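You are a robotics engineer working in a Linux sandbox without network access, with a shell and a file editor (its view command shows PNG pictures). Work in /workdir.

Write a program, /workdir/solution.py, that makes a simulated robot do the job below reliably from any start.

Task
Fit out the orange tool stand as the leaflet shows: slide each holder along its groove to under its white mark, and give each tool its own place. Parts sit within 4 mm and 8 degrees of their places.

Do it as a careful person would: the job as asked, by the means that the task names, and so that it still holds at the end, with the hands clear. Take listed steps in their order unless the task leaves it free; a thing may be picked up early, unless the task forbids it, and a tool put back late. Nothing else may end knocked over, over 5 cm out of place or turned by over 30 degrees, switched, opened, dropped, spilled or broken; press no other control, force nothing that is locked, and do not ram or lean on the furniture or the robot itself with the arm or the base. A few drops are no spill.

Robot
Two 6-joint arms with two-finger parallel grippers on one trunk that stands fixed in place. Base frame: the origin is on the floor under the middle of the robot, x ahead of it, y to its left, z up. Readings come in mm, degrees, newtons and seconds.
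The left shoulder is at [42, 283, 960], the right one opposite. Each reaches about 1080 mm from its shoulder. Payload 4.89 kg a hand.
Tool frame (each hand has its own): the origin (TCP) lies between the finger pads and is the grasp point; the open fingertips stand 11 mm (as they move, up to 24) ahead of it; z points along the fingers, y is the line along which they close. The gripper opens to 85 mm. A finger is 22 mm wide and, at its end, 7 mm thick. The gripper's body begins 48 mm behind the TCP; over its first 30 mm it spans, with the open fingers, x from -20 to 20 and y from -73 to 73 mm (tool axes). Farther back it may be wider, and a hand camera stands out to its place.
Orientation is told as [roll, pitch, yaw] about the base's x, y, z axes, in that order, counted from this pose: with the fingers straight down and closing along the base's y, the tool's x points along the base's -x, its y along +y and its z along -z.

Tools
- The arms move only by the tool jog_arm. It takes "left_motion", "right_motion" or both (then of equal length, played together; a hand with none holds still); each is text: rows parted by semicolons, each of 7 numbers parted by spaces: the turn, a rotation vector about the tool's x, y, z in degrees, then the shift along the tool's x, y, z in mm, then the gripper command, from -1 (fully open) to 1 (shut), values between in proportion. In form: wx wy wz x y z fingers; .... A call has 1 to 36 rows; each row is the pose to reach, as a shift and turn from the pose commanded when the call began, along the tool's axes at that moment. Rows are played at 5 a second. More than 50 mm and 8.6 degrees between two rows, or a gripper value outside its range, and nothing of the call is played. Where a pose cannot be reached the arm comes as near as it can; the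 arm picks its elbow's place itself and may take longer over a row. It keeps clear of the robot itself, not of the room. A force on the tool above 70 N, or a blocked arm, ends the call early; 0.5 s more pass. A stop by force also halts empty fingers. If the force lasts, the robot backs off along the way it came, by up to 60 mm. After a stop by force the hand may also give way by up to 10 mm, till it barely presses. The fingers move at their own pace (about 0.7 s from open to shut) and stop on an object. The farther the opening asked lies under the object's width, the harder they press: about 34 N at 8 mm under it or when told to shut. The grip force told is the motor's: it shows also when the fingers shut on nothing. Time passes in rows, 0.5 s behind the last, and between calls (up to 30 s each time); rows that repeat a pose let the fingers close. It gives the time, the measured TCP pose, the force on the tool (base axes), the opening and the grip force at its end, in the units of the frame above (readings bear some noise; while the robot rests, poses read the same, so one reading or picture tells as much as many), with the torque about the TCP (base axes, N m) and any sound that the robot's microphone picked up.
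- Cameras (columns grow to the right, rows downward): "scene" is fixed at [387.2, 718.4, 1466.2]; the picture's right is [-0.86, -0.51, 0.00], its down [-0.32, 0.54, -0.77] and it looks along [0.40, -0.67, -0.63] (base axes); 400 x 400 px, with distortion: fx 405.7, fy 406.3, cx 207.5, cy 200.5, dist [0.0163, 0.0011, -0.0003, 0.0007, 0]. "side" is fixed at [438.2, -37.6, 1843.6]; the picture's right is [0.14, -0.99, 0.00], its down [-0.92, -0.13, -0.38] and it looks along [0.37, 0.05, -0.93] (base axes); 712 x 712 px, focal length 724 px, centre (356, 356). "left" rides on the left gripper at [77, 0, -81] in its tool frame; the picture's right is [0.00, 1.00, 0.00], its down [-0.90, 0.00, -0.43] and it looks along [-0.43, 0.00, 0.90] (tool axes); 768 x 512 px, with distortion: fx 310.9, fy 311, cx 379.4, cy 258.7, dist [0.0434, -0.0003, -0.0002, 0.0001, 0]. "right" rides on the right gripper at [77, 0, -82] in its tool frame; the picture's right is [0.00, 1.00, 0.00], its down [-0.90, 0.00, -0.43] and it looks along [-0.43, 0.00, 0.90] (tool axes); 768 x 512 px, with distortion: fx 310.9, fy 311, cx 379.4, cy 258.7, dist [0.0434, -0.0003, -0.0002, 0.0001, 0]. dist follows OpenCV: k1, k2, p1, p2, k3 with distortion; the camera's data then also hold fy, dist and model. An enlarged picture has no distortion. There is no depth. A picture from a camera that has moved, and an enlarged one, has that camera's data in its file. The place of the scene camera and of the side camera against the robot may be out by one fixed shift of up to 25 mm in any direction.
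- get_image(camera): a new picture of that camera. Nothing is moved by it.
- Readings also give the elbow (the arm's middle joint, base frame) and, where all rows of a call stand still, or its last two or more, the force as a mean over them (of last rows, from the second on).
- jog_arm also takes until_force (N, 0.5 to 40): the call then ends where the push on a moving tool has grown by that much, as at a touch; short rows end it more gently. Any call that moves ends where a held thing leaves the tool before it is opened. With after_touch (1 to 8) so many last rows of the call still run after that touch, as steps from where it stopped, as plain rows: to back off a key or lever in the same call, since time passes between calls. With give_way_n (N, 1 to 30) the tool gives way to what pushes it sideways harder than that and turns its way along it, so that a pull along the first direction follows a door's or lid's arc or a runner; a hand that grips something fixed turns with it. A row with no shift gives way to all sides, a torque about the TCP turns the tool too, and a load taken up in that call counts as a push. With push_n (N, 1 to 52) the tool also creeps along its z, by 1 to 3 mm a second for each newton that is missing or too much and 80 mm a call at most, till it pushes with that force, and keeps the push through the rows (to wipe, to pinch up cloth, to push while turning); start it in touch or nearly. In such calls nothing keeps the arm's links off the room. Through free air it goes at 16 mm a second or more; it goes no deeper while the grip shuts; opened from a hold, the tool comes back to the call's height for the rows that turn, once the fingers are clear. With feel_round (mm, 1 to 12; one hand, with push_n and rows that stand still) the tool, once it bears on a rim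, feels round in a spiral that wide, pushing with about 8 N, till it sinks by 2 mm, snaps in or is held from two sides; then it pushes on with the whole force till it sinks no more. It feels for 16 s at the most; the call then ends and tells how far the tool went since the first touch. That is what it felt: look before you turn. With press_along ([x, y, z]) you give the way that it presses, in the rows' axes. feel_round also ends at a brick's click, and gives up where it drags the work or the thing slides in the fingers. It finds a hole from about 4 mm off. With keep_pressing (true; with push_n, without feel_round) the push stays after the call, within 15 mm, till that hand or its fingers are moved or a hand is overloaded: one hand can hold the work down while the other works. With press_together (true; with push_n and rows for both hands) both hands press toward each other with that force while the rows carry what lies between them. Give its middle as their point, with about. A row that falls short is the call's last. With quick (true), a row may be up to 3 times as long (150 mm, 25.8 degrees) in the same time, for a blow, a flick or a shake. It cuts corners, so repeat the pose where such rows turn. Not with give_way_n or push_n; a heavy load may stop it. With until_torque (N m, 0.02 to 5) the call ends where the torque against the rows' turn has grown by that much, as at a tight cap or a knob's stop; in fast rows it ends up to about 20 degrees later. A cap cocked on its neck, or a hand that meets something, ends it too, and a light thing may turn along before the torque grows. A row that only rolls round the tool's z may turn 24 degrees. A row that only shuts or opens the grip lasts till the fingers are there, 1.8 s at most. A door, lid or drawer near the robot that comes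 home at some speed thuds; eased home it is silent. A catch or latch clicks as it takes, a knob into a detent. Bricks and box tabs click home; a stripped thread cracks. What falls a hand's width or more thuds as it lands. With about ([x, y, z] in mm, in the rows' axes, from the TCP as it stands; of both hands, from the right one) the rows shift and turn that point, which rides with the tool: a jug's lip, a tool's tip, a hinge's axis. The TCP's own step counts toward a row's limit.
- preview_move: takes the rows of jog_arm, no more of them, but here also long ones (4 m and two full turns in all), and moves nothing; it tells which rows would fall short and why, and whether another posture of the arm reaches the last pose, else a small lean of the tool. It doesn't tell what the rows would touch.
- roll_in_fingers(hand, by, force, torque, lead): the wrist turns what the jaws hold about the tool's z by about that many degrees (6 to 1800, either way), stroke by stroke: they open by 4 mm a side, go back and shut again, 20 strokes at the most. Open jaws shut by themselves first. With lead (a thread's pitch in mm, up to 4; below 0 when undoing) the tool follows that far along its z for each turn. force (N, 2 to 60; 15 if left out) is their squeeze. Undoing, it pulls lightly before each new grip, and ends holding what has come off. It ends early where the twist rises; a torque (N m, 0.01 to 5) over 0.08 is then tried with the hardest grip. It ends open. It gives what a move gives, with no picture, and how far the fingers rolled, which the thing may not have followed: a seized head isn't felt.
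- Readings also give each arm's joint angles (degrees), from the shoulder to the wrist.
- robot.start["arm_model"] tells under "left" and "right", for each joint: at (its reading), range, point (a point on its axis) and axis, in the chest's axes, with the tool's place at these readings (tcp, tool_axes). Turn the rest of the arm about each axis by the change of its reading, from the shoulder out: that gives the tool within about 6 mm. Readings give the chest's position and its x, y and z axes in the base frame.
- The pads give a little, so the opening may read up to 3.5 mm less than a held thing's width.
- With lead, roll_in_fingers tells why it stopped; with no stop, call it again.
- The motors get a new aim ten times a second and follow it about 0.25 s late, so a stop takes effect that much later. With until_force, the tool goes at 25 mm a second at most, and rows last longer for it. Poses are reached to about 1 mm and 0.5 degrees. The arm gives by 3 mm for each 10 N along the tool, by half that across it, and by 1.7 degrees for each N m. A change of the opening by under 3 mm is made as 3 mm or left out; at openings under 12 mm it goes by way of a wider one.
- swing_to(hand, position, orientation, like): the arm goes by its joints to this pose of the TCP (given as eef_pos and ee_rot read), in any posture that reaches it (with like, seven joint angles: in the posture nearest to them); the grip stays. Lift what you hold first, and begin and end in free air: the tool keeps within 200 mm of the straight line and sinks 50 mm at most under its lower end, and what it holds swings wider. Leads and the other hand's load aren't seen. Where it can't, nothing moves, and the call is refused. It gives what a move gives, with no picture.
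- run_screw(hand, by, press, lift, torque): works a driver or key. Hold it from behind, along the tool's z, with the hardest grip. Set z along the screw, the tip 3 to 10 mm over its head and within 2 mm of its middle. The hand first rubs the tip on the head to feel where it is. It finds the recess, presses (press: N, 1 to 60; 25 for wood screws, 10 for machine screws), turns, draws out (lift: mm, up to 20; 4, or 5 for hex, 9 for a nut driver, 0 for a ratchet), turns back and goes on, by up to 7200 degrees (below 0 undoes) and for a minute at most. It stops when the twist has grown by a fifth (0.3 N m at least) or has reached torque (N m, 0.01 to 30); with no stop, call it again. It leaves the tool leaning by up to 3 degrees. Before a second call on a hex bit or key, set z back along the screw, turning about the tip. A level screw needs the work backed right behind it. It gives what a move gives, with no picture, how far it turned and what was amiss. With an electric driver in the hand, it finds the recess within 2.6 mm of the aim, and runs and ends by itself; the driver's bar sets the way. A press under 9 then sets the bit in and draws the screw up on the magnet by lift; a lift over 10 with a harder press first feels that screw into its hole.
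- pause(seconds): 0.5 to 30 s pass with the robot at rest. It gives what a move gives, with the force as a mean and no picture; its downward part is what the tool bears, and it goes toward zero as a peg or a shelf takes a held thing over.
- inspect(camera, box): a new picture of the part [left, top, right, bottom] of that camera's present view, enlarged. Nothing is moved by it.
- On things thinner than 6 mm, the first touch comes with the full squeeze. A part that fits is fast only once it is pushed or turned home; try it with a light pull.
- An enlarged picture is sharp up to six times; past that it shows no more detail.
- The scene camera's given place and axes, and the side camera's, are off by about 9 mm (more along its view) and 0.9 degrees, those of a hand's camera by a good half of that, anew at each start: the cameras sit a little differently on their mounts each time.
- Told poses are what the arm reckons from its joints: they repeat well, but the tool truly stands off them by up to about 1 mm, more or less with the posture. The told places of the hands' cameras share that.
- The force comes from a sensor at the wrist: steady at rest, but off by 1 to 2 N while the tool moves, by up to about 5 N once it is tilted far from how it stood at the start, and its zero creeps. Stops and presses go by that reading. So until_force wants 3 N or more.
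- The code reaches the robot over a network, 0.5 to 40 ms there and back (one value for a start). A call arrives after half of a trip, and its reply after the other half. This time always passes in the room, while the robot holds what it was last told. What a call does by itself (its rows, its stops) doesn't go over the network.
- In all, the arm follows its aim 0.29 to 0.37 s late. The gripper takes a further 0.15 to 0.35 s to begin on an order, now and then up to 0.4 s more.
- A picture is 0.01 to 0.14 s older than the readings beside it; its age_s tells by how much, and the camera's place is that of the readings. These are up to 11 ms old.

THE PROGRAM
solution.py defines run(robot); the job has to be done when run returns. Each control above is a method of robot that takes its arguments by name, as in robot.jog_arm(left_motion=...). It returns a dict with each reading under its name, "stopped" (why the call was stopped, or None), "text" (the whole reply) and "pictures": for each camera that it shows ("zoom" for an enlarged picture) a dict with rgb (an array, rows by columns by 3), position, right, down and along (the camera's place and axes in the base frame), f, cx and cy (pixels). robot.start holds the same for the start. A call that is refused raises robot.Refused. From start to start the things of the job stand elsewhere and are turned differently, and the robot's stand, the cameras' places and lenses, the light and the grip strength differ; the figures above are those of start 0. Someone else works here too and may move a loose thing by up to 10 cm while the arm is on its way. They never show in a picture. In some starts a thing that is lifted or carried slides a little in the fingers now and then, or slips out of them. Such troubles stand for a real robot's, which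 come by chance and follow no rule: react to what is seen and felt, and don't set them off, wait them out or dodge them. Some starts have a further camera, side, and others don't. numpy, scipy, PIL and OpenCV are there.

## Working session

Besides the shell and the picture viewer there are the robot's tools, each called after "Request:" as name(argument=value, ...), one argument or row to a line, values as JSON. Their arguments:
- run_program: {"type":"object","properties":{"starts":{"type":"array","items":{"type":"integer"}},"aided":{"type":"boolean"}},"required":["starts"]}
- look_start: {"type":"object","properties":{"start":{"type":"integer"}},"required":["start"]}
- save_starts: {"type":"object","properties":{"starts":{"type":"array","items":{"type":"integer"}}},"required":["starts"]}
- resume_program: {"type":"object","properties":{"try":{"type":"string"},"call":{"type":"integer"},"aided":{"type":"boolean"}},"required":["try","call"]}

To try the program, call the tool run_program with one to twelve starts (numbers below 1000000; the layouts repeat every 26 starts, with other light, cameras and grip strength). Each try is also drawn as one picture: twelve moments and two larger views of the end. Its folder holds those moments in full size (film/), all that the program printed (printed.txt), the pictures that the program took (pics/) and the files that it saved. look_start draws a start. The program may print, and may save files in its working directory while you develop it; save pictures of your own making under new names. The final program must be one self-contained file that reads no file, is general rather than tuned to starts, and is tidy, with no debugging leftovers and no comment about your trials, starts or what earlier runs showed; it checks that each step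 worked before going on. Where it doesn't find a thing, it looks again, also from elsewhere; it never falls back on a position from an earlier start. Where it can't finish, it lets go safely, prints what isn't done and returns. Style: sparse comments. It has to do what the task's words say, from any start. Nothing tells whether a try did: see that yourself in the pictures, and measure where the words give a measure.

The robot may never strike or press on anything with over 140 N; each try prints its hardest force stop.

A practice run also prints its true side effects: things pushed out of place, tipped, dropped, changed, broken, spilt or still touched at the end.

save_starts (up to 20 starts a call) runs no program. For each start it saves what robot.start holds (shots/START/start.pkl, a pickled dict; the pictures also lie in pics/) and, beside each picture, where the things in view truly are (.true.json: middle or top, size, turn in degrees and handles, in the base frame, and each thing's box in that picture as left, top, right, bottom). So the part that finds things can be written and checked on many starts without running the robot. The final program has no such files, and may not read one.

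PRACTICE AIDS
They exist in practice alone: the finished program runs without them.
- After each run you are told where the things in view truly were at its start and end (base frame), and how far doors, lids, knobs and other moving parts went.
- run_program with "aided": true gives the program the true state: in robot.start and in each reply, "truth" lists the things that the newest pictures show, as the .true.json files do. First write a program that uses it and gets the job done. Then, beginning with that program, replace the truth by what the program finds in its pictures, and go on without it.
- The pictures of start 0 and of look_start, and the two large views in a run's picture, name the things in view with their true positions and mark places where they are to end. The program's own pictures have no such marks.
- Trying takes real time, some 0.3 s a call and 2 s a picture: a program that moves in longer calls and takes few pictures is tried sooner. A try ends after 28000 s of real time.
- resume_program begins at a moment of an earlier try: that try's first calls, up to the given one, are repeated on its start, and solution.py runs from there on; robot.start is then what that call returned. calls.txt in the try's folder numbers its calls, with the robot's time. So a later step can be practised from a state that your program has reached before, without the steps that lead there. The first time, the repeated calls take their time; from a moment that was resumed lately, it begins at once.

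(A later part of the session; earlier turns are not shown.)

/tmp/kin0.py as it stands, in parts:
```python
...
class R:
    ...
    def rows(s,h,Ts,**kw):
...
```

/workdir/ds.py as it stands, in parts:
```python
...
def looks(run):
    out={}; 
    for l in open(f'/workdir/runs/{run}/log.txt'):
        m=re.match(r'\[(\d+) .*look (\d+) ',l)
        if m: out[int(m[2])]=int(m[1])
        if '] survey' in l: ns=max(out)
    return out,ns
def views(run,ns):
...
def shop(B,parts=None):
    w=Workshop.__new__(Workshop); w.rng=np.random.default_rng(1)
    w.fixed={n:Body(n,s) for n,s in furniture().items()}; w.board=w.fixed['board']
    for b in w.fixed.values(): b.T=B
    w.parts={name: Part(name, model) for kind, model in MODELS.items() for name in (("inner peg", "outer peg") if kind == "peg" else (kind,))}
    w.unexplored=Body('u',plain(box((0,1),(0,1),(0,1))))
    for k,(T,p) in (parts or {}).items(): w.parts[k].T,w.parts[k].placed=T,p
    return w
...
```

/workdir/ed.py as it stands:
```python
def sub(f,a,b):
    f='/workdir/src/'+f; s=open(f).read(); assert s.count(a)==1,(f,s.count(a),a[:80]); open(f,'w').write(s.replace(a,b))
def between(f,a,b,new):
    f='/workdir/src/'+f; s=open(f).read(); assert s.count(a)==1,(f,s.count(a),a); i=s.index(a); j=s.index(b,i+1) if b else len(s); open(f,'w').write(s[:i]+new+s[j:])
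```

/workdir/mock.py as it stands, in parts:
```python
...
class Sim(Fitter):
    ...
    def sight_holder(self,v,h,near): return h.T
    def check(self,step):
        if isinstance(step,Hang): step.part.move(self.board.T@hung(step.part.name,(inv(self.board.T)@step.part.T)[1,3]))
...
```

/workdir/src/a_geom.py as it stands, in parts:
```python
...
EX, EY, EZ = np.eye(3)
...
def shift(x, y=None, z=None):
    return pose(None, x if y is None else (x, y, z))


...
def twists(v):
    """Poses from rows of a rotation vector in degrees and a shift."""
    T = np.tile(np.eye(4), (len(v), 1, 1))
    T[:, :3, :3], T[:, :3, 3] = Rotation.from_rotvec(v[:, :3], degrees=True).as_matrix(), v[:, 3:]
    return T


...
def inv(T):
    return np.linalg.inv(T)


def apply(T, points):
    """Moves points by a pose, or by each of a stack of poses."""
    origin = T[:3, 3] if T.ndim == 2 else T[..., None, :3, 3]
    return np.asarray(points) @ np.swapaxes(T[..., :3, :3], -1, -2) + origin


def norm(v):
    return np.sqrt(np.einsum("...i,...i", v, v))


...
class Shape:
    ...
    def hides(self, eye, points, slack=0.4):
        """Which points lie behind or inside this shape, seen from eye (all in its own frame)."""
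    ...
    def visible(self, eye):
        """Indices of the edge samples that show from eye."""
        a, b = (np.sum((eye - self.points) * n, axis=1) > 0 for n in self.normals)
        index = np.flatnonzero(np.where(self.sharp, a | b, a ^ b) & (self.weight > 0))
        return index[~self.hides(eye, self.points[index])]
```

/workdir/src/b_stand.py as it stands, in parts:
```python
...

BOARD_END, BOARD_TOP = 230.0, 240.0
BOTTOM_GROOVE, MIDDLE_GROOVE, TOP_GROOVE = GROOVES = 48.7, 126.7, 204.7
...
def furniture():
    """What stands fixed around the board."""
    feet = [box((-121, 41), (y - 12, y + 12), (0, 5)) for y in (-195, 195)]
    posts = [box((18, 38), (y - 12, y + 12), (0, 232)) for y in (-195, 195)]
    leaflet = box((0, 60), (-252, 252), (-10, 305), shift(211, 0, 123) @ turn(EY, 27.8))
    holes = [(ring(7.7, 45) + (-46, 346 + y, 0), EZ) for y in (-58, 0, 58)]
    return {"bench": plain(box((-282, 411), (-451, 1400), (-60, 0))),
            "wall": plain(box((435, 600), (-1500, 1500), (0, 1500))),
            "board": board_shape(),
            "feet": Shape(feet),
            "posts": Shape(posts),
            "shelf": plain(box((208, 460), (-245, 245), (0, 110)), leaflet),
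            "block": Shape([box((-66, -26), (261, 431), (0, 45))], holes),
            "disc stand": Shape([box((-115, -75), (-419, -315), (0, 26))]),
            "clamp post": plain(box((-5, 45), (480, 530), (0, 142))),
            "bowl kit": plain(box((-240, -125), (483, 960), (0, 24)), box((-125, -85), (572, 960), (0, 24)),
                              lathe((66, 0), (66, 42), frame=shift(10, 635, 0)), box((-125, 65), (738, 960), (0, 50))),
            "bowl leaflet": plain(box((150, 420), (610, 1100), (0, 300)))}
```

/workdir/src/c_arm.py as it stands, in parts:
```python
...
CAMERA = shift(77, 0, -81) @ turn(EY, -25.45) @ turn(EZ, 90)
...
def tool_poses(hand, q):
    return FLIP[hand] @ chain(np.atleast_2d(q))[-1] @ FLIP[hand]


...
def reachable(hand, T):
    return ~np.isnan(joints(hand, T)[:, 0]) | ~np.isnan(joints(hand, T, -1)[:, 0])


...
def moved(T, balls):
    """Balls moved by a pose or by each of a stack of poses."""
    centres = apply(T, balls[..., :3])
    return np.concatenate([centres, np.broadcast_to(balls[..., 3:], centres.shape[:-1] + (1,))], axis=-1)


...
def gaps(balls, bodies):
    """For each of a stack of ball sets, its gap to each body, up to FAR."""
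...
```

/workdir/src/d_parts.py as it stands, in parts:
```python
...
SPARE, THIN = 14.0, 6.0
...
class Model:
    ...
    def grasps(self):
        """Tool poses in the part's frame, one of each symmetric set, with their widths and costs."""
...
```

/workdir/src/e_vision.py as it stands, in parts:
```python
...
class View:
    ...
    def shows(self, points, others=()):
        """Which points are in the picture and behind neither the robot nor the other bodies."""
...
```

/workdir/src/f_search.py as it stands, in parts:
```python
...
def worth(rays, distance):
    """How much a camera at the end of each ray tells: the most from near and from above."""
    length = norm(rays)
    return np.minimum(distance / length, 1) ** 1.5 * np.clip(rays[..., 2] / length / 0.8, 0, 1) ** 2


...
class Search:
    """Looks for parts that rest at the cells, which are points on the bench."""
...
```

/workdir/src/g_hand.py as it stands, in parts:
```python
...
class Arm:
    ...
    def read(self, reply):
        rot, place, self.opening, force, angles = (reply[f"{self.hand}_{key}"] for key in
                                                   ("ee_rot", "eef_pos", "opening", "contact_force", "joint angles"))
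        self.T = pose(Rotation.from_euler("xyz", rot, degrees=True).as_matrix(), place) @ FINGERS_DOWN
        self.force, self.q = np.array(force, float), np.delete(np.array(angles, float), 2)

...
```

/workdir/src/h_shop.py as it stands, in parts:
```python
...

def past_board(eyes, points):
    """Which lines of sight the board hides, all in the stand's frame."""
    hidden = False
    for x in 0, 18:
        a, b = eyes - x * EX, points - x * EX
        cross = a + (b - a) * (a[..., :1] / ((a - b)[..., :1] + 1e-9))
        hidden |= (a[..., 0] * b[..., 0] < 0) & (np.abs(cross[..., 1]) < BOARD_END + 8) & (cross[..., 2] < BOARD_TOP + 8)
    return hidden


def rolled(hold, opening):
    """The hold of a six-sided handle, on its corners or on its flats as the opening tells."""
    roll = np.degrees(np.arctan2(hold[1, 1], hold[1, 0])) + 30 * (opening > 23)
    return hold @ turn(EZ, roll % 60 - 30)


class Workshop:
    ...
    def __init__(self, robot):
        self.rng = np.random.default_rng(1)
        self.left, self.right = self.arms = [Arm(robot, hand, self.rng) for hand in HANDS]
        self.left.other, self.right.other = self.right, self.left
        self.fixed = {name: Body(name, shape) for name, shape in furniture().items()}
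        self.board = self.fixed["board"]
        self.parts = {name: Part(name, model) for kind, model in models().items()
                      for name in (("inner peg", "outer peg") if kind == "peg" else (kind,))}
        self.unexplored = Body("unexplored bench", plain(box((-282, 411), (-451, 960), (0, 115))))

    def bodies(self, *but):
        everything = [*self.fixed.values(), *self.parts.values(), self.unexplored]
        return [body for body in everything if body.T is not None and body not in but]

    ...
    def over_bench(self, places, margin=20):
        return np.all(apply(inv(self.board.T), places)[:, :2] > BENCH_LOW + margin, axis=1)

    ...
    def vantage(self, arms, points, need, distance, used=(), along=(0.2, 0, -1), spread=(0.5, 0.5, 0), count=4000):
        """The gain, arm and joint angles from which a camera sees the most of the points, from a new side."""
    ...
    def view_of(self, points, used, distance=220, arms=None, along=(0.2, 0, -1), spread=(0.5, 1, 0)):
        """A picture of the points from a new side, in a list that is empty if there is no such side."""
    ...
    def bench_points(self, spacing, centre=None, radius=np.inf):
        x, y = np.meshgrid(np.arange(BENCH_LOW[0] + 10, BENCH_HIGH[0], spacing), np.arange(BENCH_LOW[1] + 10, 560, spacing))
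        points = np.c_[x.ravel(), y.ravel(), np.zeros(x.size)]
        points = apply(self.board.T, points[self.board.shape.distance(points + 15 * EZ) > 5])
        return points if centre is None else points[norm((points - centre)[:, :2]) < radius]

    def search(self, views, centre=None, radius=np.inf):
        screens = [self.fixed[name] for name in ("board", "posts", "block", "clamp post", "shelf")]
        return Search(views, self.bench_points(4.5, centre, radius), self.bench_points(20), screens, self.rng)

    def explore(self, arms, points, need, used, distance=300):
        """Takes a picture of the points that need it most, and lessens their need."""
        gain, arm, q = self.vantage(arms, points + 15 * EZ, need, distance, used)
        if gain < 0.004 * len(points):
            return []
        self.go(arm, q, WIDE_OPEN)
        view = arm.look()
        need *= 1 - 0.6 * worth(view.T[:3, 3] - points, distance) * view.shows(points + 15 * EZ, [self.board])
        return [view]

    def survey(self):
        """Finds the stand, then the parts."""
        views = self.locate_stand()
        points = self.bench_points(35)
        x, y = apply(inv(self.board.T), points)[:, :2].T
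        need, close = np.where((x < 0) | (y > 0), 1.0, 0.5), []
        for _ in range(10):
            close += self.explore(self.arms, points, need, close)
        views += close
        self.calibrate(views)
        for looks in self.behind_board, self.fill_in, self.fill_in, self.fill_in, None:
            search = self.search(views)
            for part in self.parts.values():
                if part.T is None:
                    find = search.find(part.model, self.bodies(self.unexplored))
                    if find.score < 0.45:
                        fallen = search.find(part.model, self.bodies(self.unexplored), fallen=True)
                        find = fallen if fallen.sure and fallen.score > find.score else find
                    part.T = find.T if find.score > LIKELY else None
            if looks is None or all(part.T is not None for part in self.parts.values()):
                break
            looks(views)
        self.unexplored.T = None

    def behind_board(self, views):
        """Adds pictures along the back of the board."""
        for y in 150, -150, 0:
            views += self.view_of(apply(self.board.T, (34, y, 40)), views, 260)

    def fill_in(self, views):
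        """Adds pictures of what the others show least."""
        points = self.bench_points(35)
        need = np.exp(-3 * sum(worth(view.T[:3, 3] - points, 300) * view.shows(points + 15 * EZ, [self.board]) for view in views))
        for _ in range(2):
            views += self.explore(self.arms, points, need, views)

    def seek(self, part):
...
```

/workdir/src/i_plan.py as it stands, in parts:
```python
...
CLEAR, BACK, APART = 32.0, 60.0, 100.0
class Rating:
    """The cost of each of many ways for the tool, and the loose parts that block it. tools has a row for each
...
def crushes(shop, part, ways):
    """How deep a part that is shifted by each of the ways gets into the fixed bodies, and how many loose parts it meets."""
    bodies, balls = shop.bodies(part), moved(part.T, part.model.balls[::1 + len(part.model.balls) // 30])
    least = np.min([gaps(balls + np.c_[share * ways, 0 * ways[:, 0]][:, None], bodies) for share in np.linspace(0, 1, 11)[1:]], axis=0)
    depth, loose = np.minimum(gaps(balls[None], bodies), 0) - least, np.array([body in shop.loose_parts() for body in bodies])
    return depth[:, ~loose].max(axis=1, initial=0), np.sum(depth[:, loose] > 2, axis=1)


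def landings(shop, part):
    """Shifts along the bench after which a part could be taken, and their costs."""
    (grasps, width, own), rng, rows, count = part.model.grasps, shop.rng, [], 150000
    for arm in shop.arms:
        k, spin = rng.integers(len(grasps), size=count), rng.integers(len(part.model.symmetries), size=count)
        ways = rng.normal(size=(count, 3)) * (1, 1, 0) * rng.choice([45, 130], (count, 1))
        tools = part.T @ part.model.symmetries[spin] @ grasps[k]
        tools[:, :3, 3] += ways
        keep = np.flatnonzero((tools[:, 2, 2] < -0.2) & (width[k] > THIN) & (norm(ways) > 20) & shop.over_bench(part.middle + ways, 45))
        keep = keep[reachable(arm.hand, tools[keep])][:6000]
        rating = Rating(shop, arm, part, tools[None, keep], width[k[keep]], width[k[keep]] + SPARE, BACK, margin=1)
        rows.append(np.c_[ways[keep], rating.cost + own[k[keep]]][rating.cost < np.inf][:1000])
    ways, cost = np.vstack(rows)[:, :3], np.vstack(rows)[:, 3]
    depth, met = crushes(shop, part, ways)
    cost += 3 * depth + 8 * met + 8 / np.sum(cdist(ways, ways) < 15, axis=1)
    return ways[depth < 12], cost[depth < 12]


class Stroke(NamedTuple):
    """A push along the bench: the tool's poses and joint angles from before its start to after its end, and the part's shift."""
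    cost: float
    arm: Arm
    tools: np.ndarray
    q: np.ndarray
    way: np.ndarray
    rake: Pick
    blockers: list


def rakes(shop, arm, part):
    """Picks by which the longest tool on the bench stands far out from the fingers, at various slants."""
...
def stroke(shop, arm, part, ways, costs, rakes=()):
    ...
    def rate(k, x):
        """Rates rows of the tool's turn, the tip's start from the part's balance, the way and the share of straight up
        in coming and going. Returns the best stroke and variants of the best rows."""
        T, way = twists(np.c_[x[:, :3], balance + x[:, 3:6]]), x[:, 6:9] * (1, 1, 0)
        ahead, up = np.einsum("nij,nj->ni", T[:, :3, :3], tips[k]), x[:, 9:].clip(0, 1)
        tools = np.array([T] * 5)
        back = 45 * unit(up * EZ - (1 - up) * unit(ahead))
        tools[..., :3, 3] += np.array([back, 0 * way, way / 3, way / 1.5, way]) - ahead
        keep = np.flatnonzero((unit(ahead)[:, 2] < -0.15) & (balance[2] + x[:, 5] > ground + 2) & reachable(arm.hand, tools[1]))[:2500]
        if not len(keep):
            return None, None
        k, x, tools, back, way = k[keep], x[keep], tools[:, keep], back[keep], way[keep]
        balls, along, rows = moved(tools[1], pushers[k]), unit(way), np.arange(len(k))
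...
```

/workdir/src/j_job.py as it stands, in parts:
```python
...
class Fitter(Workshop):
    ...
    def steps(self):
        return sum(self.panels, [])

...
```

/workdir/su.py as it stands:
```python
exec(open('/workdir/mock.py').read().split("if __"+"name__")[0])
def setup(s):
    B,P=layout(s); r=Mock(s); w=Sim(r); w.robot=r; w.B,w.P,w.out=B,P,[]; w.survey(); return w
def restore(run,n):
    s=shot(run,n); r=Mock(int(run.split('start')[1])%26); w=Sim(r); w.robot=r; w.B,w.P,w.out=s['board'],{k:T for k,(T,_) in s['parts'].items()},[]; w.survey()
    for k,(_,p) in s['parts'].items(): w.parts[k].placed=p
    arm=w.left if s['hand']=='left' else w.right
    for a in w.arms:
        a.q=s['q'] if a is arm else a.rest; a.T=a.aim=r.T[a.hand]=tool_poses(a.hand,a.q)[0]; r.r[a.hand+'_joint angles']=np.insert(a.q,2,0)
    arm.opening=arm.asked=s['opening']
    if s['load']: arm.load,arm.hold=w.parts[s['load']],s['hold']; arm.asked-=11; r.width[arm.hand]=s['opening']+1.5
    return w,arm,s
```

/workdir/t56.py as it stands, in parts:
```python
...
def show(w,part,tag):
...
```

```bash
cd /workdir && cat src/e_vision.py; cat ds.py t40.py t45.py
```

```text
# ---------------------------------------------------------------- pictures

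class View:
    """An undistorted picture, the tool's pose, the error of the camera's seat and the robot's balls before it."""

    def __init__(self, picture, tool, mount, balls):
        self.rgb = np.ascontiguousarray(picture["rgb"], np.uint8)
        self.f, self.centre = float(picture["f"]), np.array([picture["cx"], picture["cy"]], float)
        self.tool, self.mount, self.balls, self.size = tool, mount, balls, np.array(self.rgb.shape[1::-1])
        r, g, b = cv2.split(16 * np.sqrt(cv2.GaussianBlur(self.rgb.astype(np.float32), (0, 0), 0.7) + 4))
        self.tone = cv2.merge([(r + 2 * g + b) / 4, 1.2 * (r - g), 0.8 * ((r + g) / 2 - b)])
        self.noise = np.median(norm(self.tone[2::4, ::4] - self.tone[:-2:4, ::4])) / 2

    @property
    def T(self):
        return self.tool @ CAMERA @ self.mount

    def project(self, points):
        local = apply(inv(self.T), points)
        return local[..., :2] / np.maximum(local[..., 2:], 1.0) * self.f + self.centre

    def shows(self, points, others=()):
        """Which points are in the picture and behind neither the robot nor the other bodies."""
        pixels, eye = self.project(points), self.T[:3, 3]
        seen = np.all((pixels > 4) & (pixels < self.size - 5), axis=1) & ((points - eye) @ self.T[:3, 2] > 20)
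        seen[seen] = ~behind(self.balls, eye, points[seen])
        for body in others:
            back = inv(body.T)
            seen[seen] = ~body.shape.hides(apply(back, eye), apply(back, points[seen]), 0.6)
        return seen


def behind(balls, eye, points):
    """Which points lie behind the balls."""
    centres = balls[:, :3] - eye
    length = norm(points - eye)[:, None]
    along = (points - eye) / length @ centres.T
    inside = (balls[:, 3] + 0.8) ** 2 - norm(centres) ** 2 + along ** 2
    return np.any((inside > 0) & (along > 40) & (along < length), axis=1)


def sample(image, pixels):
    flat = pixels.reshape(-1, 2).astype(np.float32)
    padded = np.resize(flat, (len(flat) // 1024 + 1, 1024, 2))
    values = cv2.remap(image, padded, None, cv2.INTER_LINEAR, borderMode=cv2.BORDER_REPLICATE)
    return values.reshape(-1, *image.shape[2:])[:len(flat)].reshape(pixels.shape[:-1] + image.shape[2:])


class Match:
    """The picture edges that lie near the edges of a posed shape."""

    def __init__(self, view, shape, T, others, reach):
        self.view = view
        index = shape.visible(apply(inv(T), view.T[:3, 3]))
        index = index[view.shows(apply(T, shape.points[index]), others)]
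        world = apply(T, shape.points[index])
        pixels = view.project(world)
        tangent = view.project(world + shape.along[index] @ T[:3, :3].T) - pixels
        scale = view.f / np.maximum(norm(world - view.T[:3, 3]), 1)
        keep = norm(tangent) > 0.15 * scale
        self.index, self.points, self.pixels = index[keep], shape.points[index[keep]], pixels[keep]
        self.weight = (shape.weight[index] * np.minimum(norm(tangent) / scale, 1))[keep]
        if not keep.any():
            return
        self.scale = np.median(scale)
        tangent = unit(tangent[keep])
        self.normal = tangent[:, ::-1] * (1, -1)
        half = int(np.clip(reach * self.scale, 3, 45)) + 2
        steps = np.arange(-half, half + 1)
        line = self.pixels[:, None] + steps[None, :, None] * self.normal[:, None]
        profile = sum(sample(view.tone, line + k * tangent[:, None]) for k in (-3, -1.5, 0, 1.5, 3)) / 5
        change = (profile[:, 2:] - profile[:, :-2]) / 2
        slope = np.maximum(-change[..., 1], 0) if shape.orange else norm(change)
        before, here, after = slope[:, :-2], slope[:, 1:-1], slope[:, 2:]
        peak = np.where((here >= before) & (here > after), here, 0)
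        fine = 0.5 * (before - after) / np.minimum(before - 2 * here + after, -1e-6)
        best = np.argsort(-peak, axis=1)[:, :5]
        self.offset = np.take_along_axis(steps[2:-2] + np.clip(fine, -0.5, 0.5), best, 1)
        floor = 6.0 if shape.orange else max(1.5 * view.noise, 1.2)
        contrast = np.maximum(np.take_along_axis(peak, best, 1) / floor - 0.6, 0) ** 2
        self.strength = contrast / (1 + contrast)

    def pull(self, points, spread):
        """Per sample: the way to the likeliest edge in pixels, the trust in it and how well it fits."""
        gone = np.sum((self.view.project(points) - self.pixels) * self.normal, axis=1)
        miss = self.offset - gone[:, None]
        chance = self.strength * np.exp(-0.5 * (miss / max(spread * self.scale, 0.8)) ** 2)
        total = chance.sum(axis=1) + 1e-9
        return (chance * miss).sum(axis=1) / total, self.weight * total / (total + 0.15), chance.max(axis=1)

    def equations(self, T, centre, spread):
        """Normal equations for a twist of the shape about centre."""
        points, camera = apply(T, self.points), self.view.T
        miss, trust, _ = self.pull(points, spread)
        local = apply(inv(camera), points)
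        slope = np.c_[self.normal, -np.sum(self.normal * local[:, :2], axis=1) / local[:, 2]]
        slope = slope * (self.view.f / local[:, 2:]) @ camera[:3, :3].T
        J = np.c_[np.cross(points - centre, slope), slope]
        trust = trust / (1 + (0.3 * self.scale) ** 2)
        return J.T @ (J * trust[:, None]), J.T @ (trust * miss)


def matches(views, shape, T, others, reach):
    found = [Match(view, shape, T, others, reach) for view in views]
    return [m for m in found if len(m.index) >= 6]


class Fit:
    """Moves a shape onto its edges. freedom has a column for each twist about the pivot that may happen.
    agreement is the share of the visible edges that the pictures confirm, seen their length in samples."""

    def __init__(self, views, shape, T, freedom, others=(), spreads=(3.0, 1.2, 0.5), pivot=None):
        state, self.information = np.zeros(freedom.shape[1]), np.zeros((6, 6))
        self.pivot = shape.middle if pivot is None else pivot
        for spread in spreads:
            found = matches(views, shape, T, others, 2.5 * spread)
            for _ in range(10 if found else 0):
                centre = apply(T, self.pivot)
                self.information, g = map(sum, zip(*(m.equations(T, centre, spread) for m in found)))
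                H = freedom.T @ self.information @ freedom + np.eye(len(state))
                step = 1.3 * np.linalg.solve(H, freedom.T @ g - state)
                state, move = state + step, freedom @ step
                T = shift(centre) @ twist(move) @ shift(-centre) @ T
                if norm(move[3:]) + shape.radius * norm(move[:3]) < 0.02 * spread:
                    break
        self.T, self.seen = T, sum(m.weight.sum() for m in found)
        self.agreement = sum(m.weight @ m.pull(apply(T, m.points), 0.5)[2] for m in found) / (self.seen + 3.0)


def freedoms(turns=(0, 0, 0), shifts=(0, 0, 0), frame=np.eye(4)):
    """Columns for Fit from the degrees and mm that are likely about and along a frame's axes."""
    return np.kron(np.eye(2), frame[:3, :3]) * np.r_[np.radians(turns), shifts]


# ---------------------------------------------------------------- finding the stand

def fixed_view(picture):
    camera = pose(np.transpose([picture[axis] for axis in ("right", "down", "along")]), picture["position"])
    return View(picture, camera @ inv(CAMERA), np.eye(4), np.zeros((0, 4)))


def find_stand(views, rng):
    """The stand's rough pose, where its face covers the most orange and its surroundings the least, or None."""
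    y, z = np.meshgrid(np.arange(-242, 243, 22.0), [-12, 15, 35, 70, 110, 150, 190, 230, 255])
    points = np.c_[0 * y.ravel(), y.ravel(), z.ravel()]
    sign = np.where((np.abs(points[:, 1]) < BOARD_END) & (points[:, 2] > 0) & (points[:, 2] < BOARD_TOP), 1.0, -2.0)
    masks = []
    for view in views:
        r, g, b = cv2.split(cv2.GaussianBlur(view.rgb.astype(np.float32), (0, 0), 1) + 4)
        mask = ((r > 1.42 * g) & (g > 1.3 * b) & (r > 60)).astype(np.float32)
        masks.append(cv2.GaussianBlur(np.pad(mask[1:-1, 1:-1], 1), (0, 0), 2))
    low, high = (450, -700, 715, -120), (1150, 700, 765, 120)
    trials = rng.uniform(low, high, (20000, 4))
    for _ in range(40):
        T = twists(np.c_[np.zeros((len(trials), 2)), trials[:, [3, 0, 1, 2]]])
        score = sum(sample(mask, view.project(apply(T, points))) @ sign * (apply(inv(T), [view.T[:3, 3]])[:, 0, 0] < 0)
                    for view, mask in zip(views, masks))
        best = trials[np.argsort(-score)[:60]]
        a, b, c = best[rng.integers(60, size=(3, 600))]
        trials = np.vstack([best, a + rng.random((600, 1)) * (b - c) + rng.normal(size=(600, 4)) * (2, 2, 1, 0.4)]).clip(low, high)
    return T[np.argmax(score)] if score.max() > 50 else None


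def finger_pads():
    face = outline((-10.3, 10.3), (-26.6, 9.5), 0, 1.9)[:, [0, 2, 1]]
    pads = Shape([Solid(np.vstack([face + 42.4 * side * EY, face + 49.9 * side * EY])) for side in (-1, 1)], spacing=1.5)
    pads.sharp[:] = False
    return pads


def calibrate(views, board, feet, mounts):
    """Fits the stand's pose and the cameras' true seats to the views of the stand and of the open fingers."""
    pads = finger_pads()
    for spreads in (8, 4, 2, 1), (2, 1, 0.5), (1, 0.5):
        sightings = []
        for view in views:
            fit = Fit([view], board.shape, board.T, freedoms((1, 1, 1), (10, 10, 10)), spreads=spreads)
            if fit.seen > 120 and fit.agreement > 0.5:
                sightings.append((view, fit, None, (0.1, 0.5)))
        if not sightings:
            return False
        for view in views if spreads[0] <= 2 else ():
            fit = Fit([view], feet, board.T, freedoms((1, 1, 1), (5, 5, 5)), [board], spreads)
            if fit.seen > 40 and fit.agreement > 0.45:
                sightings.append((view, fit, None, (0.1, 0.5)))
            bare, tool = copy.copy(view), view.tool
            bare.balls = view.balls[:0]
            fit = Fit([bare], pads, tool, freedoms((0.3, 0.3, 0.3), (2, 2, 2)), spreads=spreads + (0.3,))
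            if fit.agreement > 0.5:
                sightings.append((view, fit, tool, (0.3, 0.3)))
        terms = []
        for view, fit, tool, (degrees, mm) in sightings:
            doubt = np.linalg.inv(fit.information + 1e-6 * np.eye(6)) + np.diag([np.radians(degrees)] * 3 + [mm] * 3) ** 2
            terms.append((view, inv(view.T) @ fit.T, fit.pivot, tool, np.linalg.inv(np.linalg.cholesky(doubt))))

        def misses(x):
            mounts[0][:], mounts[1][:], board.T = map(twist, x.reshape(3, 6))
            rows = [x[:12] / np.tile([0.009] * 3 + [5] * 3, 2), x[12:14] / 2e-4]
            for view, relative, pivot, tool, weight in terms:
                seen, T = view.T @ relative, board.T if tool is None else tool
                rows.append(weight @ np.r_[rotvec(seen @ inv(T)), apply(seen, pivot) - apply(T, pivot)])
            return np.concatenate(rows)

        start = np.concatenate([np.r_[rotvec(T), T[:3, 3]] for T in (*mounts, board.T)])
        misses(least_squares(misses, start, loss="cauchy", f_scale=3, x_scale=np.tile([0.003] * 3 + [1] * 3, 3)).x)
    return True
exec(open('/workdir/lib.py').read())
import re
def looks(run):
    out={}; 
    for l in open(f'/workdir/runs/{run}/log.txt'):
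        m=re.match(r'\[(\d+) .*look (\d+) ',l)
        if m: out[int(m[2])]=int(m[1])
        if '] survey' in l: ns=max(out)
    return out,ns
def views(run,ns):
    L,n0=looks(run); M={}
    for n in range(n0+1,max(L)+1):
        s=pickle.load(open(f'/workdir/runs/{run}/v{n:03d}.pkl','rb')); M.setdefault(s['hand'],s['mount']); B=s['board']
        if len(M)==2: break
    V=[]
    for n in ns:
        s=shot(run,n); s['view'].mount=M.get(s['hand'],s['mount']); s['view'].n=n; V.append(s['view'])
    return V,B
def shop(B,parts=None):
    w=Workshop.__new__(Workshop); w.rng=np.random.default_rng(1)
    w.fixed={n:Body(n,s) for n,s in furniture().items()}; w.board=w.fixed['board']
    for b in w.fixed.values(): b.T=B
    w.parts={name: Part(name, model) for kind, model in MODELS.items() for name in (("inner peg", "outer peg") if kind == "peg" else (kind,))}
    w.unexplored=Body('u',plain(box((0,1),(0,1),(0,1))))
    for k,(T,p) in (parts or {}).items(): w.parts[k].T,w.parts[k].placed=T,p
    return w
def state(run,n): return pickle.load(open(f'/workdir/runs/{run}/v{n:03d}.pkl','rb'))['parts']
exec(open('/workdir/lib.py').read())
# t40.py run x y z half n...  : crops round a base-frame point, with all modelled parts overlaid
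run=sys.argv[1]; P=np.array(list(map(float,sys.argv[2:5]))); half=float(sys.argv[5]); ims=[]
for i in map(int,sys.argv[6:]):
    s=shot(run,i); v=s['view']; c=v.project(P[None])[0]; r=half*v.f/norm(P-v.T[:3,3])
    lo=np.maximum(c-r,0).astype(int); hi=np.minimum(c+r,v.size).astype(int)
    if (hi-lo).min()<10: continue
    k=380/max(hi-lo); im=(255*(v.rgb[...,::-1]/255.)**0.7).astype(np.uint8); im=cv2.resize(im[lo[1]:hi[1],lo[0]:hi[0]],None,fx=k,fy=k,interpolation=cv2.INTER_CUBIC)
    if not os.environ.get('BARE'):
      n=shot(run,i+1)
      for name,(T,_) in n['parts'].items():
        if T is None or name==n['load']: continue
        sh=SHAPES['peg' if 'peg' in name else name]; j=sh.visible(apply(inv(T),v.T[:3,3]))
        for p in (v.project(apply(T,sh.points[j]))-lo+0.5)*k-0.5:
            if np.abs(p).max()<1000: cv2.circle(im,(int(p[0]*16),int(p[1]*16)),12,(0,255,0),-1,cv2.LINE_AA,4)
    im=im[::-1,::-1].copy(); cv2.putText(im,str(i),(3,14),0,0.5,(255,255,0),1)
    ims.append(cv2.copyMakeBorder(im,0,380-im.shape[0],0,380-im.shape[1],0))
mont(ims,'/tmp/m.png',4)
exec(open('/workdir/ds.py').read())
for run in sys.argv[1:]:
    L,n0=looks(run); V,B=views(run,range(1,n0+1)); w=shop(B); t=time.time(); w.unexplored.T=None
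    S=w.search(V); out=[]
    tp=true_poses(int(run.split('start')[1]))
    for part in w.parts.values():
        find=S.find(part.model,w.bodies()); tag=''
        if find.score<0.45:
            f=S.find(part.model,w.bodies(),fallen=True)
            if f.sure and f.score>find.score: find=f; tag='F'
        part.T=find.T if find.score>LIKELY else None
        d=[norm(apply(T,part.shape.middle)-part.middle) for n,T in tp if n in part.name] if part.T is not None else []
        e=min(d) if d else -1
        if e>3 or e<0 or tag or find.score<0.45: out.append(f'{part.name}{tag} {find.score:.2f}/{find.agreement:.2f} e{e:.0f}')
    print(run,n0,f'{time.time()-t:.0f}s',out,flush=True)
```

```bash
cd /workdir && cat > t59.py <<'E'
exec(open('/workdir/ds.py').read())
run='039_start5'; L,n0=looks(run); print(n0)
V,B=views(run,range(1,75)); w=shop(B)
T=B@shift(34.65,168.92,0); sh=SHAPES['silver centre']
for v in V:
    i=sh.visible(apply(inv(T),v.T[:3,3])); P=apply(T,sh.points[i]); f=v.shows(P,[w.fixed[n] for n in ('board','posts')]).mean()
    c=apply(T,25*EZ)[None]
    if f>0.05: print(v.n,L[v.n],f'{f:.2f}',apply(inv(B),v.T[:3,3]).round(), v.shows(c,[w.fixed[n] for n in ("board", "posts", "block", "clamp post", "shelf")]), worth(v.T[:3,3]-c,200))
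print([(v.n,apply(inv(B),v.T[:3,3]).round()) for v in V[n0-4:n0]])
E
python3 t59.py
```

```text
16
7 17 0.29 [ 32. 270. 330.] [False] [0.49]
8 19 0.08 [ 15. 507. 329.] [False] [0.2]
14 36 0.30 [ 27. 337. 251.] [False] [0.6]
16 44 0.71 [ 12. 145. 330.] [ True] [0.53]
29 70 1.00 [ 18.  25. 373.] [ True] [0.39]
31 75 0.22 [ 33. 242. 265.] [False] [0.71]
32 77 0.37 [ 40. 352. 244.] [False] [0.54]
34 81 0.46 [  5. 162. 357.] [False] [0.46]
35 84 0.69 [  40. -292.  245.] [ True] [0.07]
36 88 1.00 [  16. -134.  309.] [ True] [0.24]
37 90 1.00 [  41. -264.  392.] [ True] [0.14]
40 98 0.40 [ 83. 669. 252.] [False] [0.06]
57 133 0.16 [ 12. 380. 322.] [False] [0.41]
70 160 0.85 [  36. -364.  340.] [ True] [0.07]
73 168 0.42 [ 62. 356. 228.] [False] [0.51]
[(13, array([-23.,  65., 361.])), (14, array([ 27., 337., 251.])), (15, array([  29., -218.,  278.])), (16, array([ 12., 145., 330.]))]
```

```bash
cd /workdir && cat > /tmp/e.py <<'E'
from ed import *
between('h_shop.py', 'def past_board(', 'def rolled(', '''def past_board(eyes, points):
    """Which lines of sight the board or its posts hide, all in the stand's frame."""
    eyes, hidden = eyes.astype(np.float32), False
    pace = 1 / np.moveaxis(points.astype(np.float32) - eyes + 1e-3, -1, 0)
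    for limits in [((0, 18), (-BOARD_END - 8, BOARD_END + 8), (-20, BOARD_TOP + 8))] + [
            ((18, 44), (y - 18, y + 18), (-20, BOARD_TOP)) for y in (-POST, POST)]:
        a, b = ([(pair[side] - eyes[..., k]) * pace[k] for k, pair in enumerate(limits)] for side in (0, 1))
        hidden |= np.minimum(a, b).max(axis=0, initial=0) < np.maximum(a, b).min(axis=0, initial=1)
    return hidden


''')
sub('b_stand.py', 'BOARD_END, BOARD_TOP = 230.0, 240.0', 'BOARD_END, BOARD_TOP, POST = 230.0, 240.0, 195.0')
sub('b_stand.py', '(0, 5)) for y in (-195, 195)]', '(0, 5)) for y in (-POST, POST)]')
sub('b_stand.py', '(0, 232)) for y in (-195, 195)]', '(0, 232)) for y in (-POST, POST)]')
sub('h_shop.py', '''        self.board = self.fixed["board"]
''', '''        self.board = self.fixed["board"]
        self.screens = [self.fixed[name] for name in ("board", "posts", "block", "clamp post", "shelf")]
''')
sub('h_shop.py', '''        screens = [self.fixed[name] for name in ("board", "posts", "block", "clamp post", "shelf")]
        return Search(views, self.bench_points(4.5, centre, radius), self.bench_points(20), screens, self.rng)
''', '''        return Search(views, self.bench_points(4.5, centre, radius), self.bench_points(20), self.screens, self.rng)

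    def coverage(self, view, points):
        return worth(view.T[:3, 3] - points, 300) * view.shows(points + 15 * EZ, self.screens[:2])
''')
sub('h_shop.py', 'def explore(self, arms, points, need, used, distance=300):', 'def explore(self, points, need, used):')
sub('h_shop.py', 'self.vantage(arms, points + 15 * EZ, need, distance, used)', 'self.vantage(self.arms, points + 15 * EZ, need, 300, used)')
sub('h_shop.py', 'need *= 1 - 0.6 * worth(view.T[:3, 3] - points, distance) * view.shows(points + 15 * EZ, [self.board])', 'need *= 1 - 0.6 * self.coverage(view, points)')
sub('h_shop.py', 'close += self.explore(self.arms, points, need, close)', 'close += self.explore(points, need, close)')
sub('h_shop.py', '''        need = np.exp(-3 * sum(worth(view.T[:3, 3] - points, 300) * view.shows(points + 15 * EZ, [self.board]) for view in views))
        for _ in range(2):
            views += self.explore(self.arms, points, need, views)
''', '''        need = np.exp(-3 * sum(self.coverage(view, points) for view in views))
        for _ in range(2):
            views += self.explore(points, need, views)
''')
sub('h_shop.py', 'views += self.explore(self.arms, points, need, views)\n                if k', 'views += self.explore(points, need, views)\n                if k')
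sub('h_shop.py', '''        for y in 150, -150, 0:
            views += self.view_of(apply(self.board.T, (34, y, 40)), views, 260)''', '''        for y in 165, -165, 165, -165, 0:
            views += self.view_of(apply(self.board.T, (34, y, 40)), views, 260)''')
sub('h_shop.py', '''        views += close
        search = self.search(close, point, 100)
''', '''        search = self.search(views[-1:] + close, point, 100)
        views += close
''')
E
PYTHONPATH=. python3 /tmp/e.py; sed -i 's/w.unexplored=Body(/w.screens=[w.fixed[n] for n in ("board", "posts", "block", "clamp post", "shelf")]; w.unexplored=Body(/' ds.py; sed -i 's/def check(self,step):/def check(self,step,anew=False):/' mock.py
cat > t60.py <<'E'
exec(open('/workdir/su.py').read())
w=setup(5); used=[]
class V: pass
for y in 165,-165,165,-165,0:
    t=time.time(); g,arm,q=w.vantage(w.arms,apply(w.B,[(34,y,40)]),np.ones(1),260,used,(0.2,0,-1),(0.5,1,0),40000)
    if arm:
        v=V(); v.T=tool_poses(arm.hand,q)[0]@CAMERA; used.append(v); print(y,g,apply(inv(w.B),v.T[:3,3]),time.time()-t)
    else: print(y,None)
P=w.bench_points(35); t=time.time(); print(len(P),w.vantage(w.arms,P+15*EZ,np.ones(len(P)),300)[0],time.time()-t)
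E
python3 t60.py
```

```text
165 0.5095976486535149 [ 45.84 129.96 359.18] 0.1385514736175537
-165 0.6243212289227331 [  13.68 -106.27  306.57] 0.10386824607849121
165 0.34752688496950235 [ 28.97  35.98 292.86] 0.15681123733520508
-165 0.2765425246847755 [  38.64 -177.15  341.57] 0.15137624740600586
0 0.3079470411020609 [ 37.55 185.17 275.21] 0.24257326126098633
392 75.46534136779907 0.16762924194335938
```

```bash
cd /workdir && cat > t61.py <<'E'
exec(open('/workdir/t56.py').read().split("if __"+"name__")[0])
for tw in ([-35.06,-94.92,-87.63,76.65,74.97,10.2],[-35.06,-94.92,-87.63,45.27,68.53,10.2]):
    w=setup(1); part=w.parts['silver centre']
    for st in w.steps[:5]: st.part.T,st.part.placed=st.goal,True
    part.T=w.B@twists(np.array([tw]))[0]; print((inv(w.B)@part.T)[:3,2])
    show(w,part,1)
w=setup(1); part=w.parts['silver centre']
for st in w.steps[:5]: st.part.T,st.part.placed=st.goal,True
for k in range(3): show(w,part,1)
E
python3 t61.py
```

```text
[-0.22  0.97  0.03]
1 silver centre [ 68. 114.  12.] 0 2.7s 0
[-0.22  0.97  0.03]
1 silver centre [ 36. 108.  12.] 0 3.1s 0
1 silver centre [92. 55. 40.] 341 3.1s [(array([ -2., 200.,   0.]), np.float64(5.9)), (array([-26., 189.,   0.]), np.float64(10.0)), (array([-46., 213.,   0.]), np.float64(3.0))]
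   left 0 4.9s None
   right 0 3.4s None
   left 10 5.5s cost 6.0 way [-3. 33.  0.] tip [93. 42. 74.]->[ 49. 589.  74.] tcp [ 94.  63. 220.] z [ 0.76 -0.29 -0.58] rake [-0.14 -0.11 -0.98] q3 13 []
   right 8 4.0s None
1 silver centre [92. 55. 40.] 336 2.5s [(array([-22., 198.,   0.]), np.float64(12.0)), (array([-51., 223.,   0.]), np.float64(2.3)), (array([-42., 225.,   0.]), np.float64(3.8))]
   left 0 4.4s None
   right 0 2.8s None
   left 10 6.2s cost -0.4 way [ 1. 34.  0.] tip [91. 34. 73.]->[101. 355.  73.] tcp [ 83.  80. 218.] z [ 0.67 -0.28 -0.69] rake [-0.05 -0.29 -0.95] q3 17 []
   right 8 5.7s None
1 silver centre [92. 55. 40.] 327 3.7s [(array([ -2., 184.,   0.]), np.float64(13.5)), (array([ 18., 199.,   0.]), np.float64(10.2)), (array([-54., 220.,   0.]), np.float64(4.5))]
   left 0 5.6s None
   right 0 2.7s None
   left 10 5.6s cost -2.9 way [ 0. 33.  0.] tip [92. 43. 74.]->[ 93. 193.  74.] tcp [ 93.  70. 219.] z [ 0.78 -0.21 -0.59] rake [-0.15 -0.17 -0.98] q3 11 []
   right 8 5.2s None
```

```bash
cd /workdir && cat > /tmp/e.py <<'E'
from ed import *
between('i_plan.py', 'def landings(', 'class Stroke(', '''def landings(shop, part):
    """Shifts along the bench after which a part could be taken, and their costs."""
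    (grasps, width, own), rng, rows, count = part.model.grasps, shop.rng, [], 150000
    back = inv(shop.board.T)
    for arm in shop.arms:
        k, spin = rng.integers(len(grasps), size=count), rng.integers(len(part.model.symmetries), size=count)
        ways = rng.normal(size=(count, 3)) * (1, 1, 0) * rng.choice([45, 130], (count, 1))
        tools, ends = part.T @ part.model.symmetries[spin] @ grasps[k], part.middle + ways
        tools[:, :3, 3] += ways
        keep = np.flatnonzero((tools[:, 2, 2] < -0.2) & (width[k] > THIN) & (norm(ways) > 20) & shop.over_bench(ends, 45))
        keep = keep[~shop.board.shape.hides(apply(back, part.middle), apply(back, ends[keep]))]
        keep = keep[reachable(arm.hand, tools[keep])][:6000]
        rating = Rating(shop, arm, part, tools[None, keep], width[k[keep]], width[k[keep]] + SPARE, BACK, margin=1)
        rows.append(np.c_[ways[keep], rating.cost + own[k[keep]]][rating.cost < np.inf][:1000])
    ways, cost = np.vstack(rows)[:, :3], np.vstack(rows)[:, 3]
    depth, met = crushes(shop, part, ways)
    return ways, cost + 3 * depth + 8 * met + 8 / np.sum(cdist(ways, ways) < 15, axis=1)


''')
sub('i_plan.py', '''        T, way = twists(np.c_[x[:, :3], balance + x[:, 3:6]]), x[:, 6:9] * (1, 1, 0)
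''', '''        x[:, 6:9] *= np.minimum(150 / norm(x[:, 6:8]), 1)[:, None] * (1, 1, 0)
        T, way = twists(np.c_[x[:, :3], balance + x[:, 3:6]]), x[:, 6:9]
''')
E
PYTHONPATH=. python3 /tmp/e.py; grep -n "def hides" -A14 src/a_geom.py; python3 t61.py
```

```text
205:    def hides(self, eye, points, slack=0.4):
206-        """Which points lie behind or inside this shape, seen from eye (all in its own frame)."""
207-        hidden = np.zeros(len(points), bool)
208-        rays = points - eye
209-        reach = np.clip(rays @ (self.middle - eye) / np.sum(rays * rays, axis=1), 0, 1)
210-        near = np.flatnonzero(norm(eye + reach[:, None] * rays - self.middle) < self.radius)
211-        for solid in self.solids if len(near) else ():
212-            start = solid.planes[:, :3] @ eye + solid.planes[:, 3] + slack
213-            rate = rays[near] @ solid.planes[:, :3].T
214-            rate[np.abs(rate) < 1e-9] = 1e-9
215-            t = -start / rate
216-            enter = np.where(rate < 0, t, 0).max(axis=1)
217-            leave = np.where(rate > 0, t, 1).min(axis=1)
218-            hidden[near] |= np.maximum(enter, 0) < np.minimum(leave, 1)
219-        return hidden
[-0.22  0.97  0.03]
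1 silver centre [ 68. 114.  12.] 0 1.8s 0
[-0.22  0.97  0.03]
1 silver centre [ 36. 108.  12.] 0 1.6s 0
1 silver centre [92. 55. 40.] 70 1.3s [(array([ -2., 200.,   0.]), np.float64(4.6)), (array([ -0., 201.,   0.]), np.float64(4.5)), (array([  9., 189.,   0.]), np.float64(10.7))]
   left 0 3.5s None
   right 0 3.4s None
   left 10 7.0s None
   right 8 6.3s None
1 silver centre [92. 55. 40.] 65 1.0s [(array([-30., 182.,   0.]), np.float64(11.2)), (array([-15., 189.,   0.]), np.float64(10.0)), (array([-34., 205.,   0.]), np.float64(4.5))]
   left 0 4.3s None
   right 0 4.3s None
   left 10 6.2s None
   right 8 4.9s None
1 silver centre [92. 55. 40.] 66 1.0s [(array([  9., 174.,   0.]), np.float64(11.6)), (array([ 14., 193.,   0.]), np.float64(10.8)), (array([-36., 194.,   0.]), np.float64(10.6))]
   left 0 4.2s None
   right 0 3.5s None
   left 10 7.2s None
   right 8 7.0s None
```

```bash
cd /workdir && for r in runs/03[2348]_*; do echo $r $(stat -c '%y' $r/v001.pkl $r/log.txt | cut -c12-19 | tr '\n' ' ') $(tail -1 $r/log.txt); done; du -sh runs; df -h . | tail -1
```

```text
runs/032_start10 01:55:43 02:14:40 [472 t959 c131] end
runs/032_start11 01:55:43 02:15:38 [480 t1040 c129] end
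runs/032_start12 01:55:43 02:13:12 [429 t904 c92] end
runs/032_start6 01:55:42 02:17:15 [518 t1133 c173] end
runs/032_start7 01:56:11 02:15:46 [483 t1031 c123] end
runs/032_start8 01:56:13 02:15:34 [474 t992 c121] end
runs/033_start14 02:27:35 02:47:00 [445 t902 c104] end
runs/033_start16 02:27:36 02:48:06 [468 t946 c124] end
runs/033_start17 02:27:36 03:02:57 [607 t1651 c515] end
runs/033_start19 02:28:00 02:55:01 [643 t1346 c176] end
runs/033_start21 02:28:00 02:50:01 [483 t1044 c164] end
runs/033_start22 02:27:36 02:50:38 [507 t1040 c148] end
runs/033_start23 02:28:04 02:50:34 [540 t1106 c150] end
runs/034_start17 04:33:51 04:53:57 [484 t974 c126] end
runs/034_start19 04:33:51 04:54:27 [498 t1034 c121] end
runs/034_start23 04:33:51 04:57:36 [424 t1076 c353] end
runs/034_start9 04:33:50 04:54:18 [434 t970 c188] end
runs/038_start15 06:29:37 07:09:07 [726 t1796 c403] end
runs/038_start23 06:29:36 06:52:52 [497 t1064 c144] end
runs/038_start24 06:29:43 06:56:44 [482 t1167 c240] end
runs/038_start9 06:29:36 06:59:02 [566 t1222 c157] end
6.0G	runs
/dev/vda        252G  7.8G   74G  10% /
```

```bash
cd /workdir && cat > /tmp/e.py <<'E'
from ed import *
sub('i_plan.py', '''        tools, ends = part.T @ part.model.symmetries[spin] @ grasps[k], part.middle + ways
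        tools[:, :3, 3] += ways
''', '''        yaws, ends = rng.normal(size=(count, 1)) * rng.choice([0, 40], (count, 1)), part.middle + ways
        tools = twists(np.c_[yaws * EZ, ends]) @ shift(-part.middle) @ part.T @ part.model.symmetries[spin] @ grasps[k]
''')
sub('i_plan.py', '''        rows.append(np.c_[ways[keep], rating.cost + own[k[keep]]][rating.cost < np.inf][:1000])''',
'''        cost = rating.cost + own[k[keep]] + np.abs(yaws[keep, 0]) / 4
        rows.append(np.c_[ways[keep], cost][cost < np.inf][:1000])''')
E
PYTHONPATH=. python3 /tmp/e.py
cat > t62.py <<'E'
exec(open('/workdir/su.py').read())
w=setup(1); part=w.parts['silver centre']
for st in w.steps[:5]: st.part.T,st.part.placed=st.goal,True
arm=w.left; picks=list(rakes(w,arm,part)); rng=w.rng
tips=np.array([apply(p.hold,p.part.shape.low[2]*EZ) for p in picks]); print(tips.round(), [round(p.cost,1) for p in picks])
loads=np.array([moved(p.hold,p.part.model.balls) for p in picks])
part.T=None
for z in 8,25,60:
  for y in 0,40,80,120,160,200,240:
    k=rng.integers(len(picks),size=200000); X=np.c_[Rotation.random(len(k),random_state=rng).as_rotvec(degrees=True),rng.uniform(25,130,len(k))]
    best=None
    for it in range(7):
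        T=w.B@twists(np.c_[X[:,:4],np.full(len(k),y),np.full(len(k),z)]); ahead=np.einsum('nij,nj->ni',T[:,:3,:3],tips[k]); T[:,:3,3]-=ahead
        keep=np.flatnonzero(reachable('left',T)&(ahead[:,2]<-30))[:2500]
        if not len(keep): break
        k,X,T=k[keep],X[keep],T[keep]
        r=Rating(w,arm,picks[0].part,T[None],24.6,24.6,np.zeros((len(k),3)),gaps(moved(T,loads[k]),w.bodies(picks[0].part))+1,margin=1)
        o=np.lexsort((-r.promise,np.where(r.cost<np.inf,-X[:,3],np.inf)))
        if r.cost[o[0]]<np.inf: best=(X[o[0],3].round(),k[o[0]],T[o[0],:3,2].round(2))
        o=np.tile(o[:25],40); k=k[o]; X=X[o]+rng.normal(size=(len(o),4))*(6,6,6,6)*rng.choice([0,.3,1,2],(len(o),1))
    print(z,y,best,flush=True)
E
python3 t62.py
```

```text
[[-146.   -0.  -19.]
 [-135.   -0.   17.]
 [-130.   -0.   55.]
 [-117.   -0.   91.]
 [ -95.   -0.  119.]
 [  95.   -0.  119.]
 [ 117.   -0.   91.]
 [ 130.   -0.   55.]
 [ 135.    0.   17.]
 [ 130.   -0.  -15.]] [np.float64(6.8), np.float64(5.6), np.float64(4.7), np.float64(4.0), np.float64(3.2), np.float64(3.1), np.float64(3.9), np.float64(4.8), np.float64(5.7), np.float64(7.0)]
8 0 (np.float64(-2.0), np.int64(4), array([ 0.62,  0.23, -0.75]))
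8 40 (np.float64(-2.0), np.int64(6), array([ 0.37,  0.15, -0.91]))
8 80 (np.float64(115.0), np.int64(4), array([ 0.64, -0.64, -0.44]))
8 120 (np.float64(174.0), np.int64(3), array([ 0.75, -0.26, -0.61]))
8 160 (np.float64(203.0), np.int64(4), array([ 0.73, -0.27, -0.62]))
8 200 (np.float64(205.0), np.int64(5), array([ 0.8 , -0.26, -0.54]))
8 240 (np.float64(206.0), np.int64(4), array([ 0.4 , -0.05, -0.92]))
25 0 (np.float64(-2.0), np.int64(4), array([ 0.45, -0.01, -0.89]))
25 40 (np.float64(-2.0), np.int64(7), array([ 0.13, -0.8 , -0.58]))
25 80 (np.float64(112.0), np.int64(5), array([ 0.7 , -0.52, -0.5 ]))
25 120 (np.float64(186.0), np.int64(4), array([ 0.64, -0.31, -0.7 ]))
25 160 (np.float64(205.0), np.int64(4), array([ 0.74, -0.21, -0.64]))
25 200 (np.float64(205.0), np.int64(4), array([ 0.59, -0.14, -0.8 ]))
25 240 (np.float64(205.0), np.int64(3), array([ 0.63,  0.22, -0.74]))
60 0 (np.float64(-2.0), np.int64(3), array([ 0.43,  0.05, -0.9 ]))
60 40 (np.float64(92.0), np.int64(5), array([ 0.64, -0.34, -0.69]))
60 80 (np.float64(113.0), np.int64(6), array([ 0.84, -0.54, -0.03]))
60 120 (np.float64(194.0), np.int64(4), array([ 0.64, -0.29, -0.71]))
60 160 (np.float64(205.0), np.int64(4), array([ 0.96, -0.27, -0.1 ]))
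60 200 (np.float64(205.0), np.int64(4), array([ 0.81, -0.05, -0.58]))
60 240 (np.float64(206.0), np.int64(4), array([ 0.51, -0.53, -0.67]))
```

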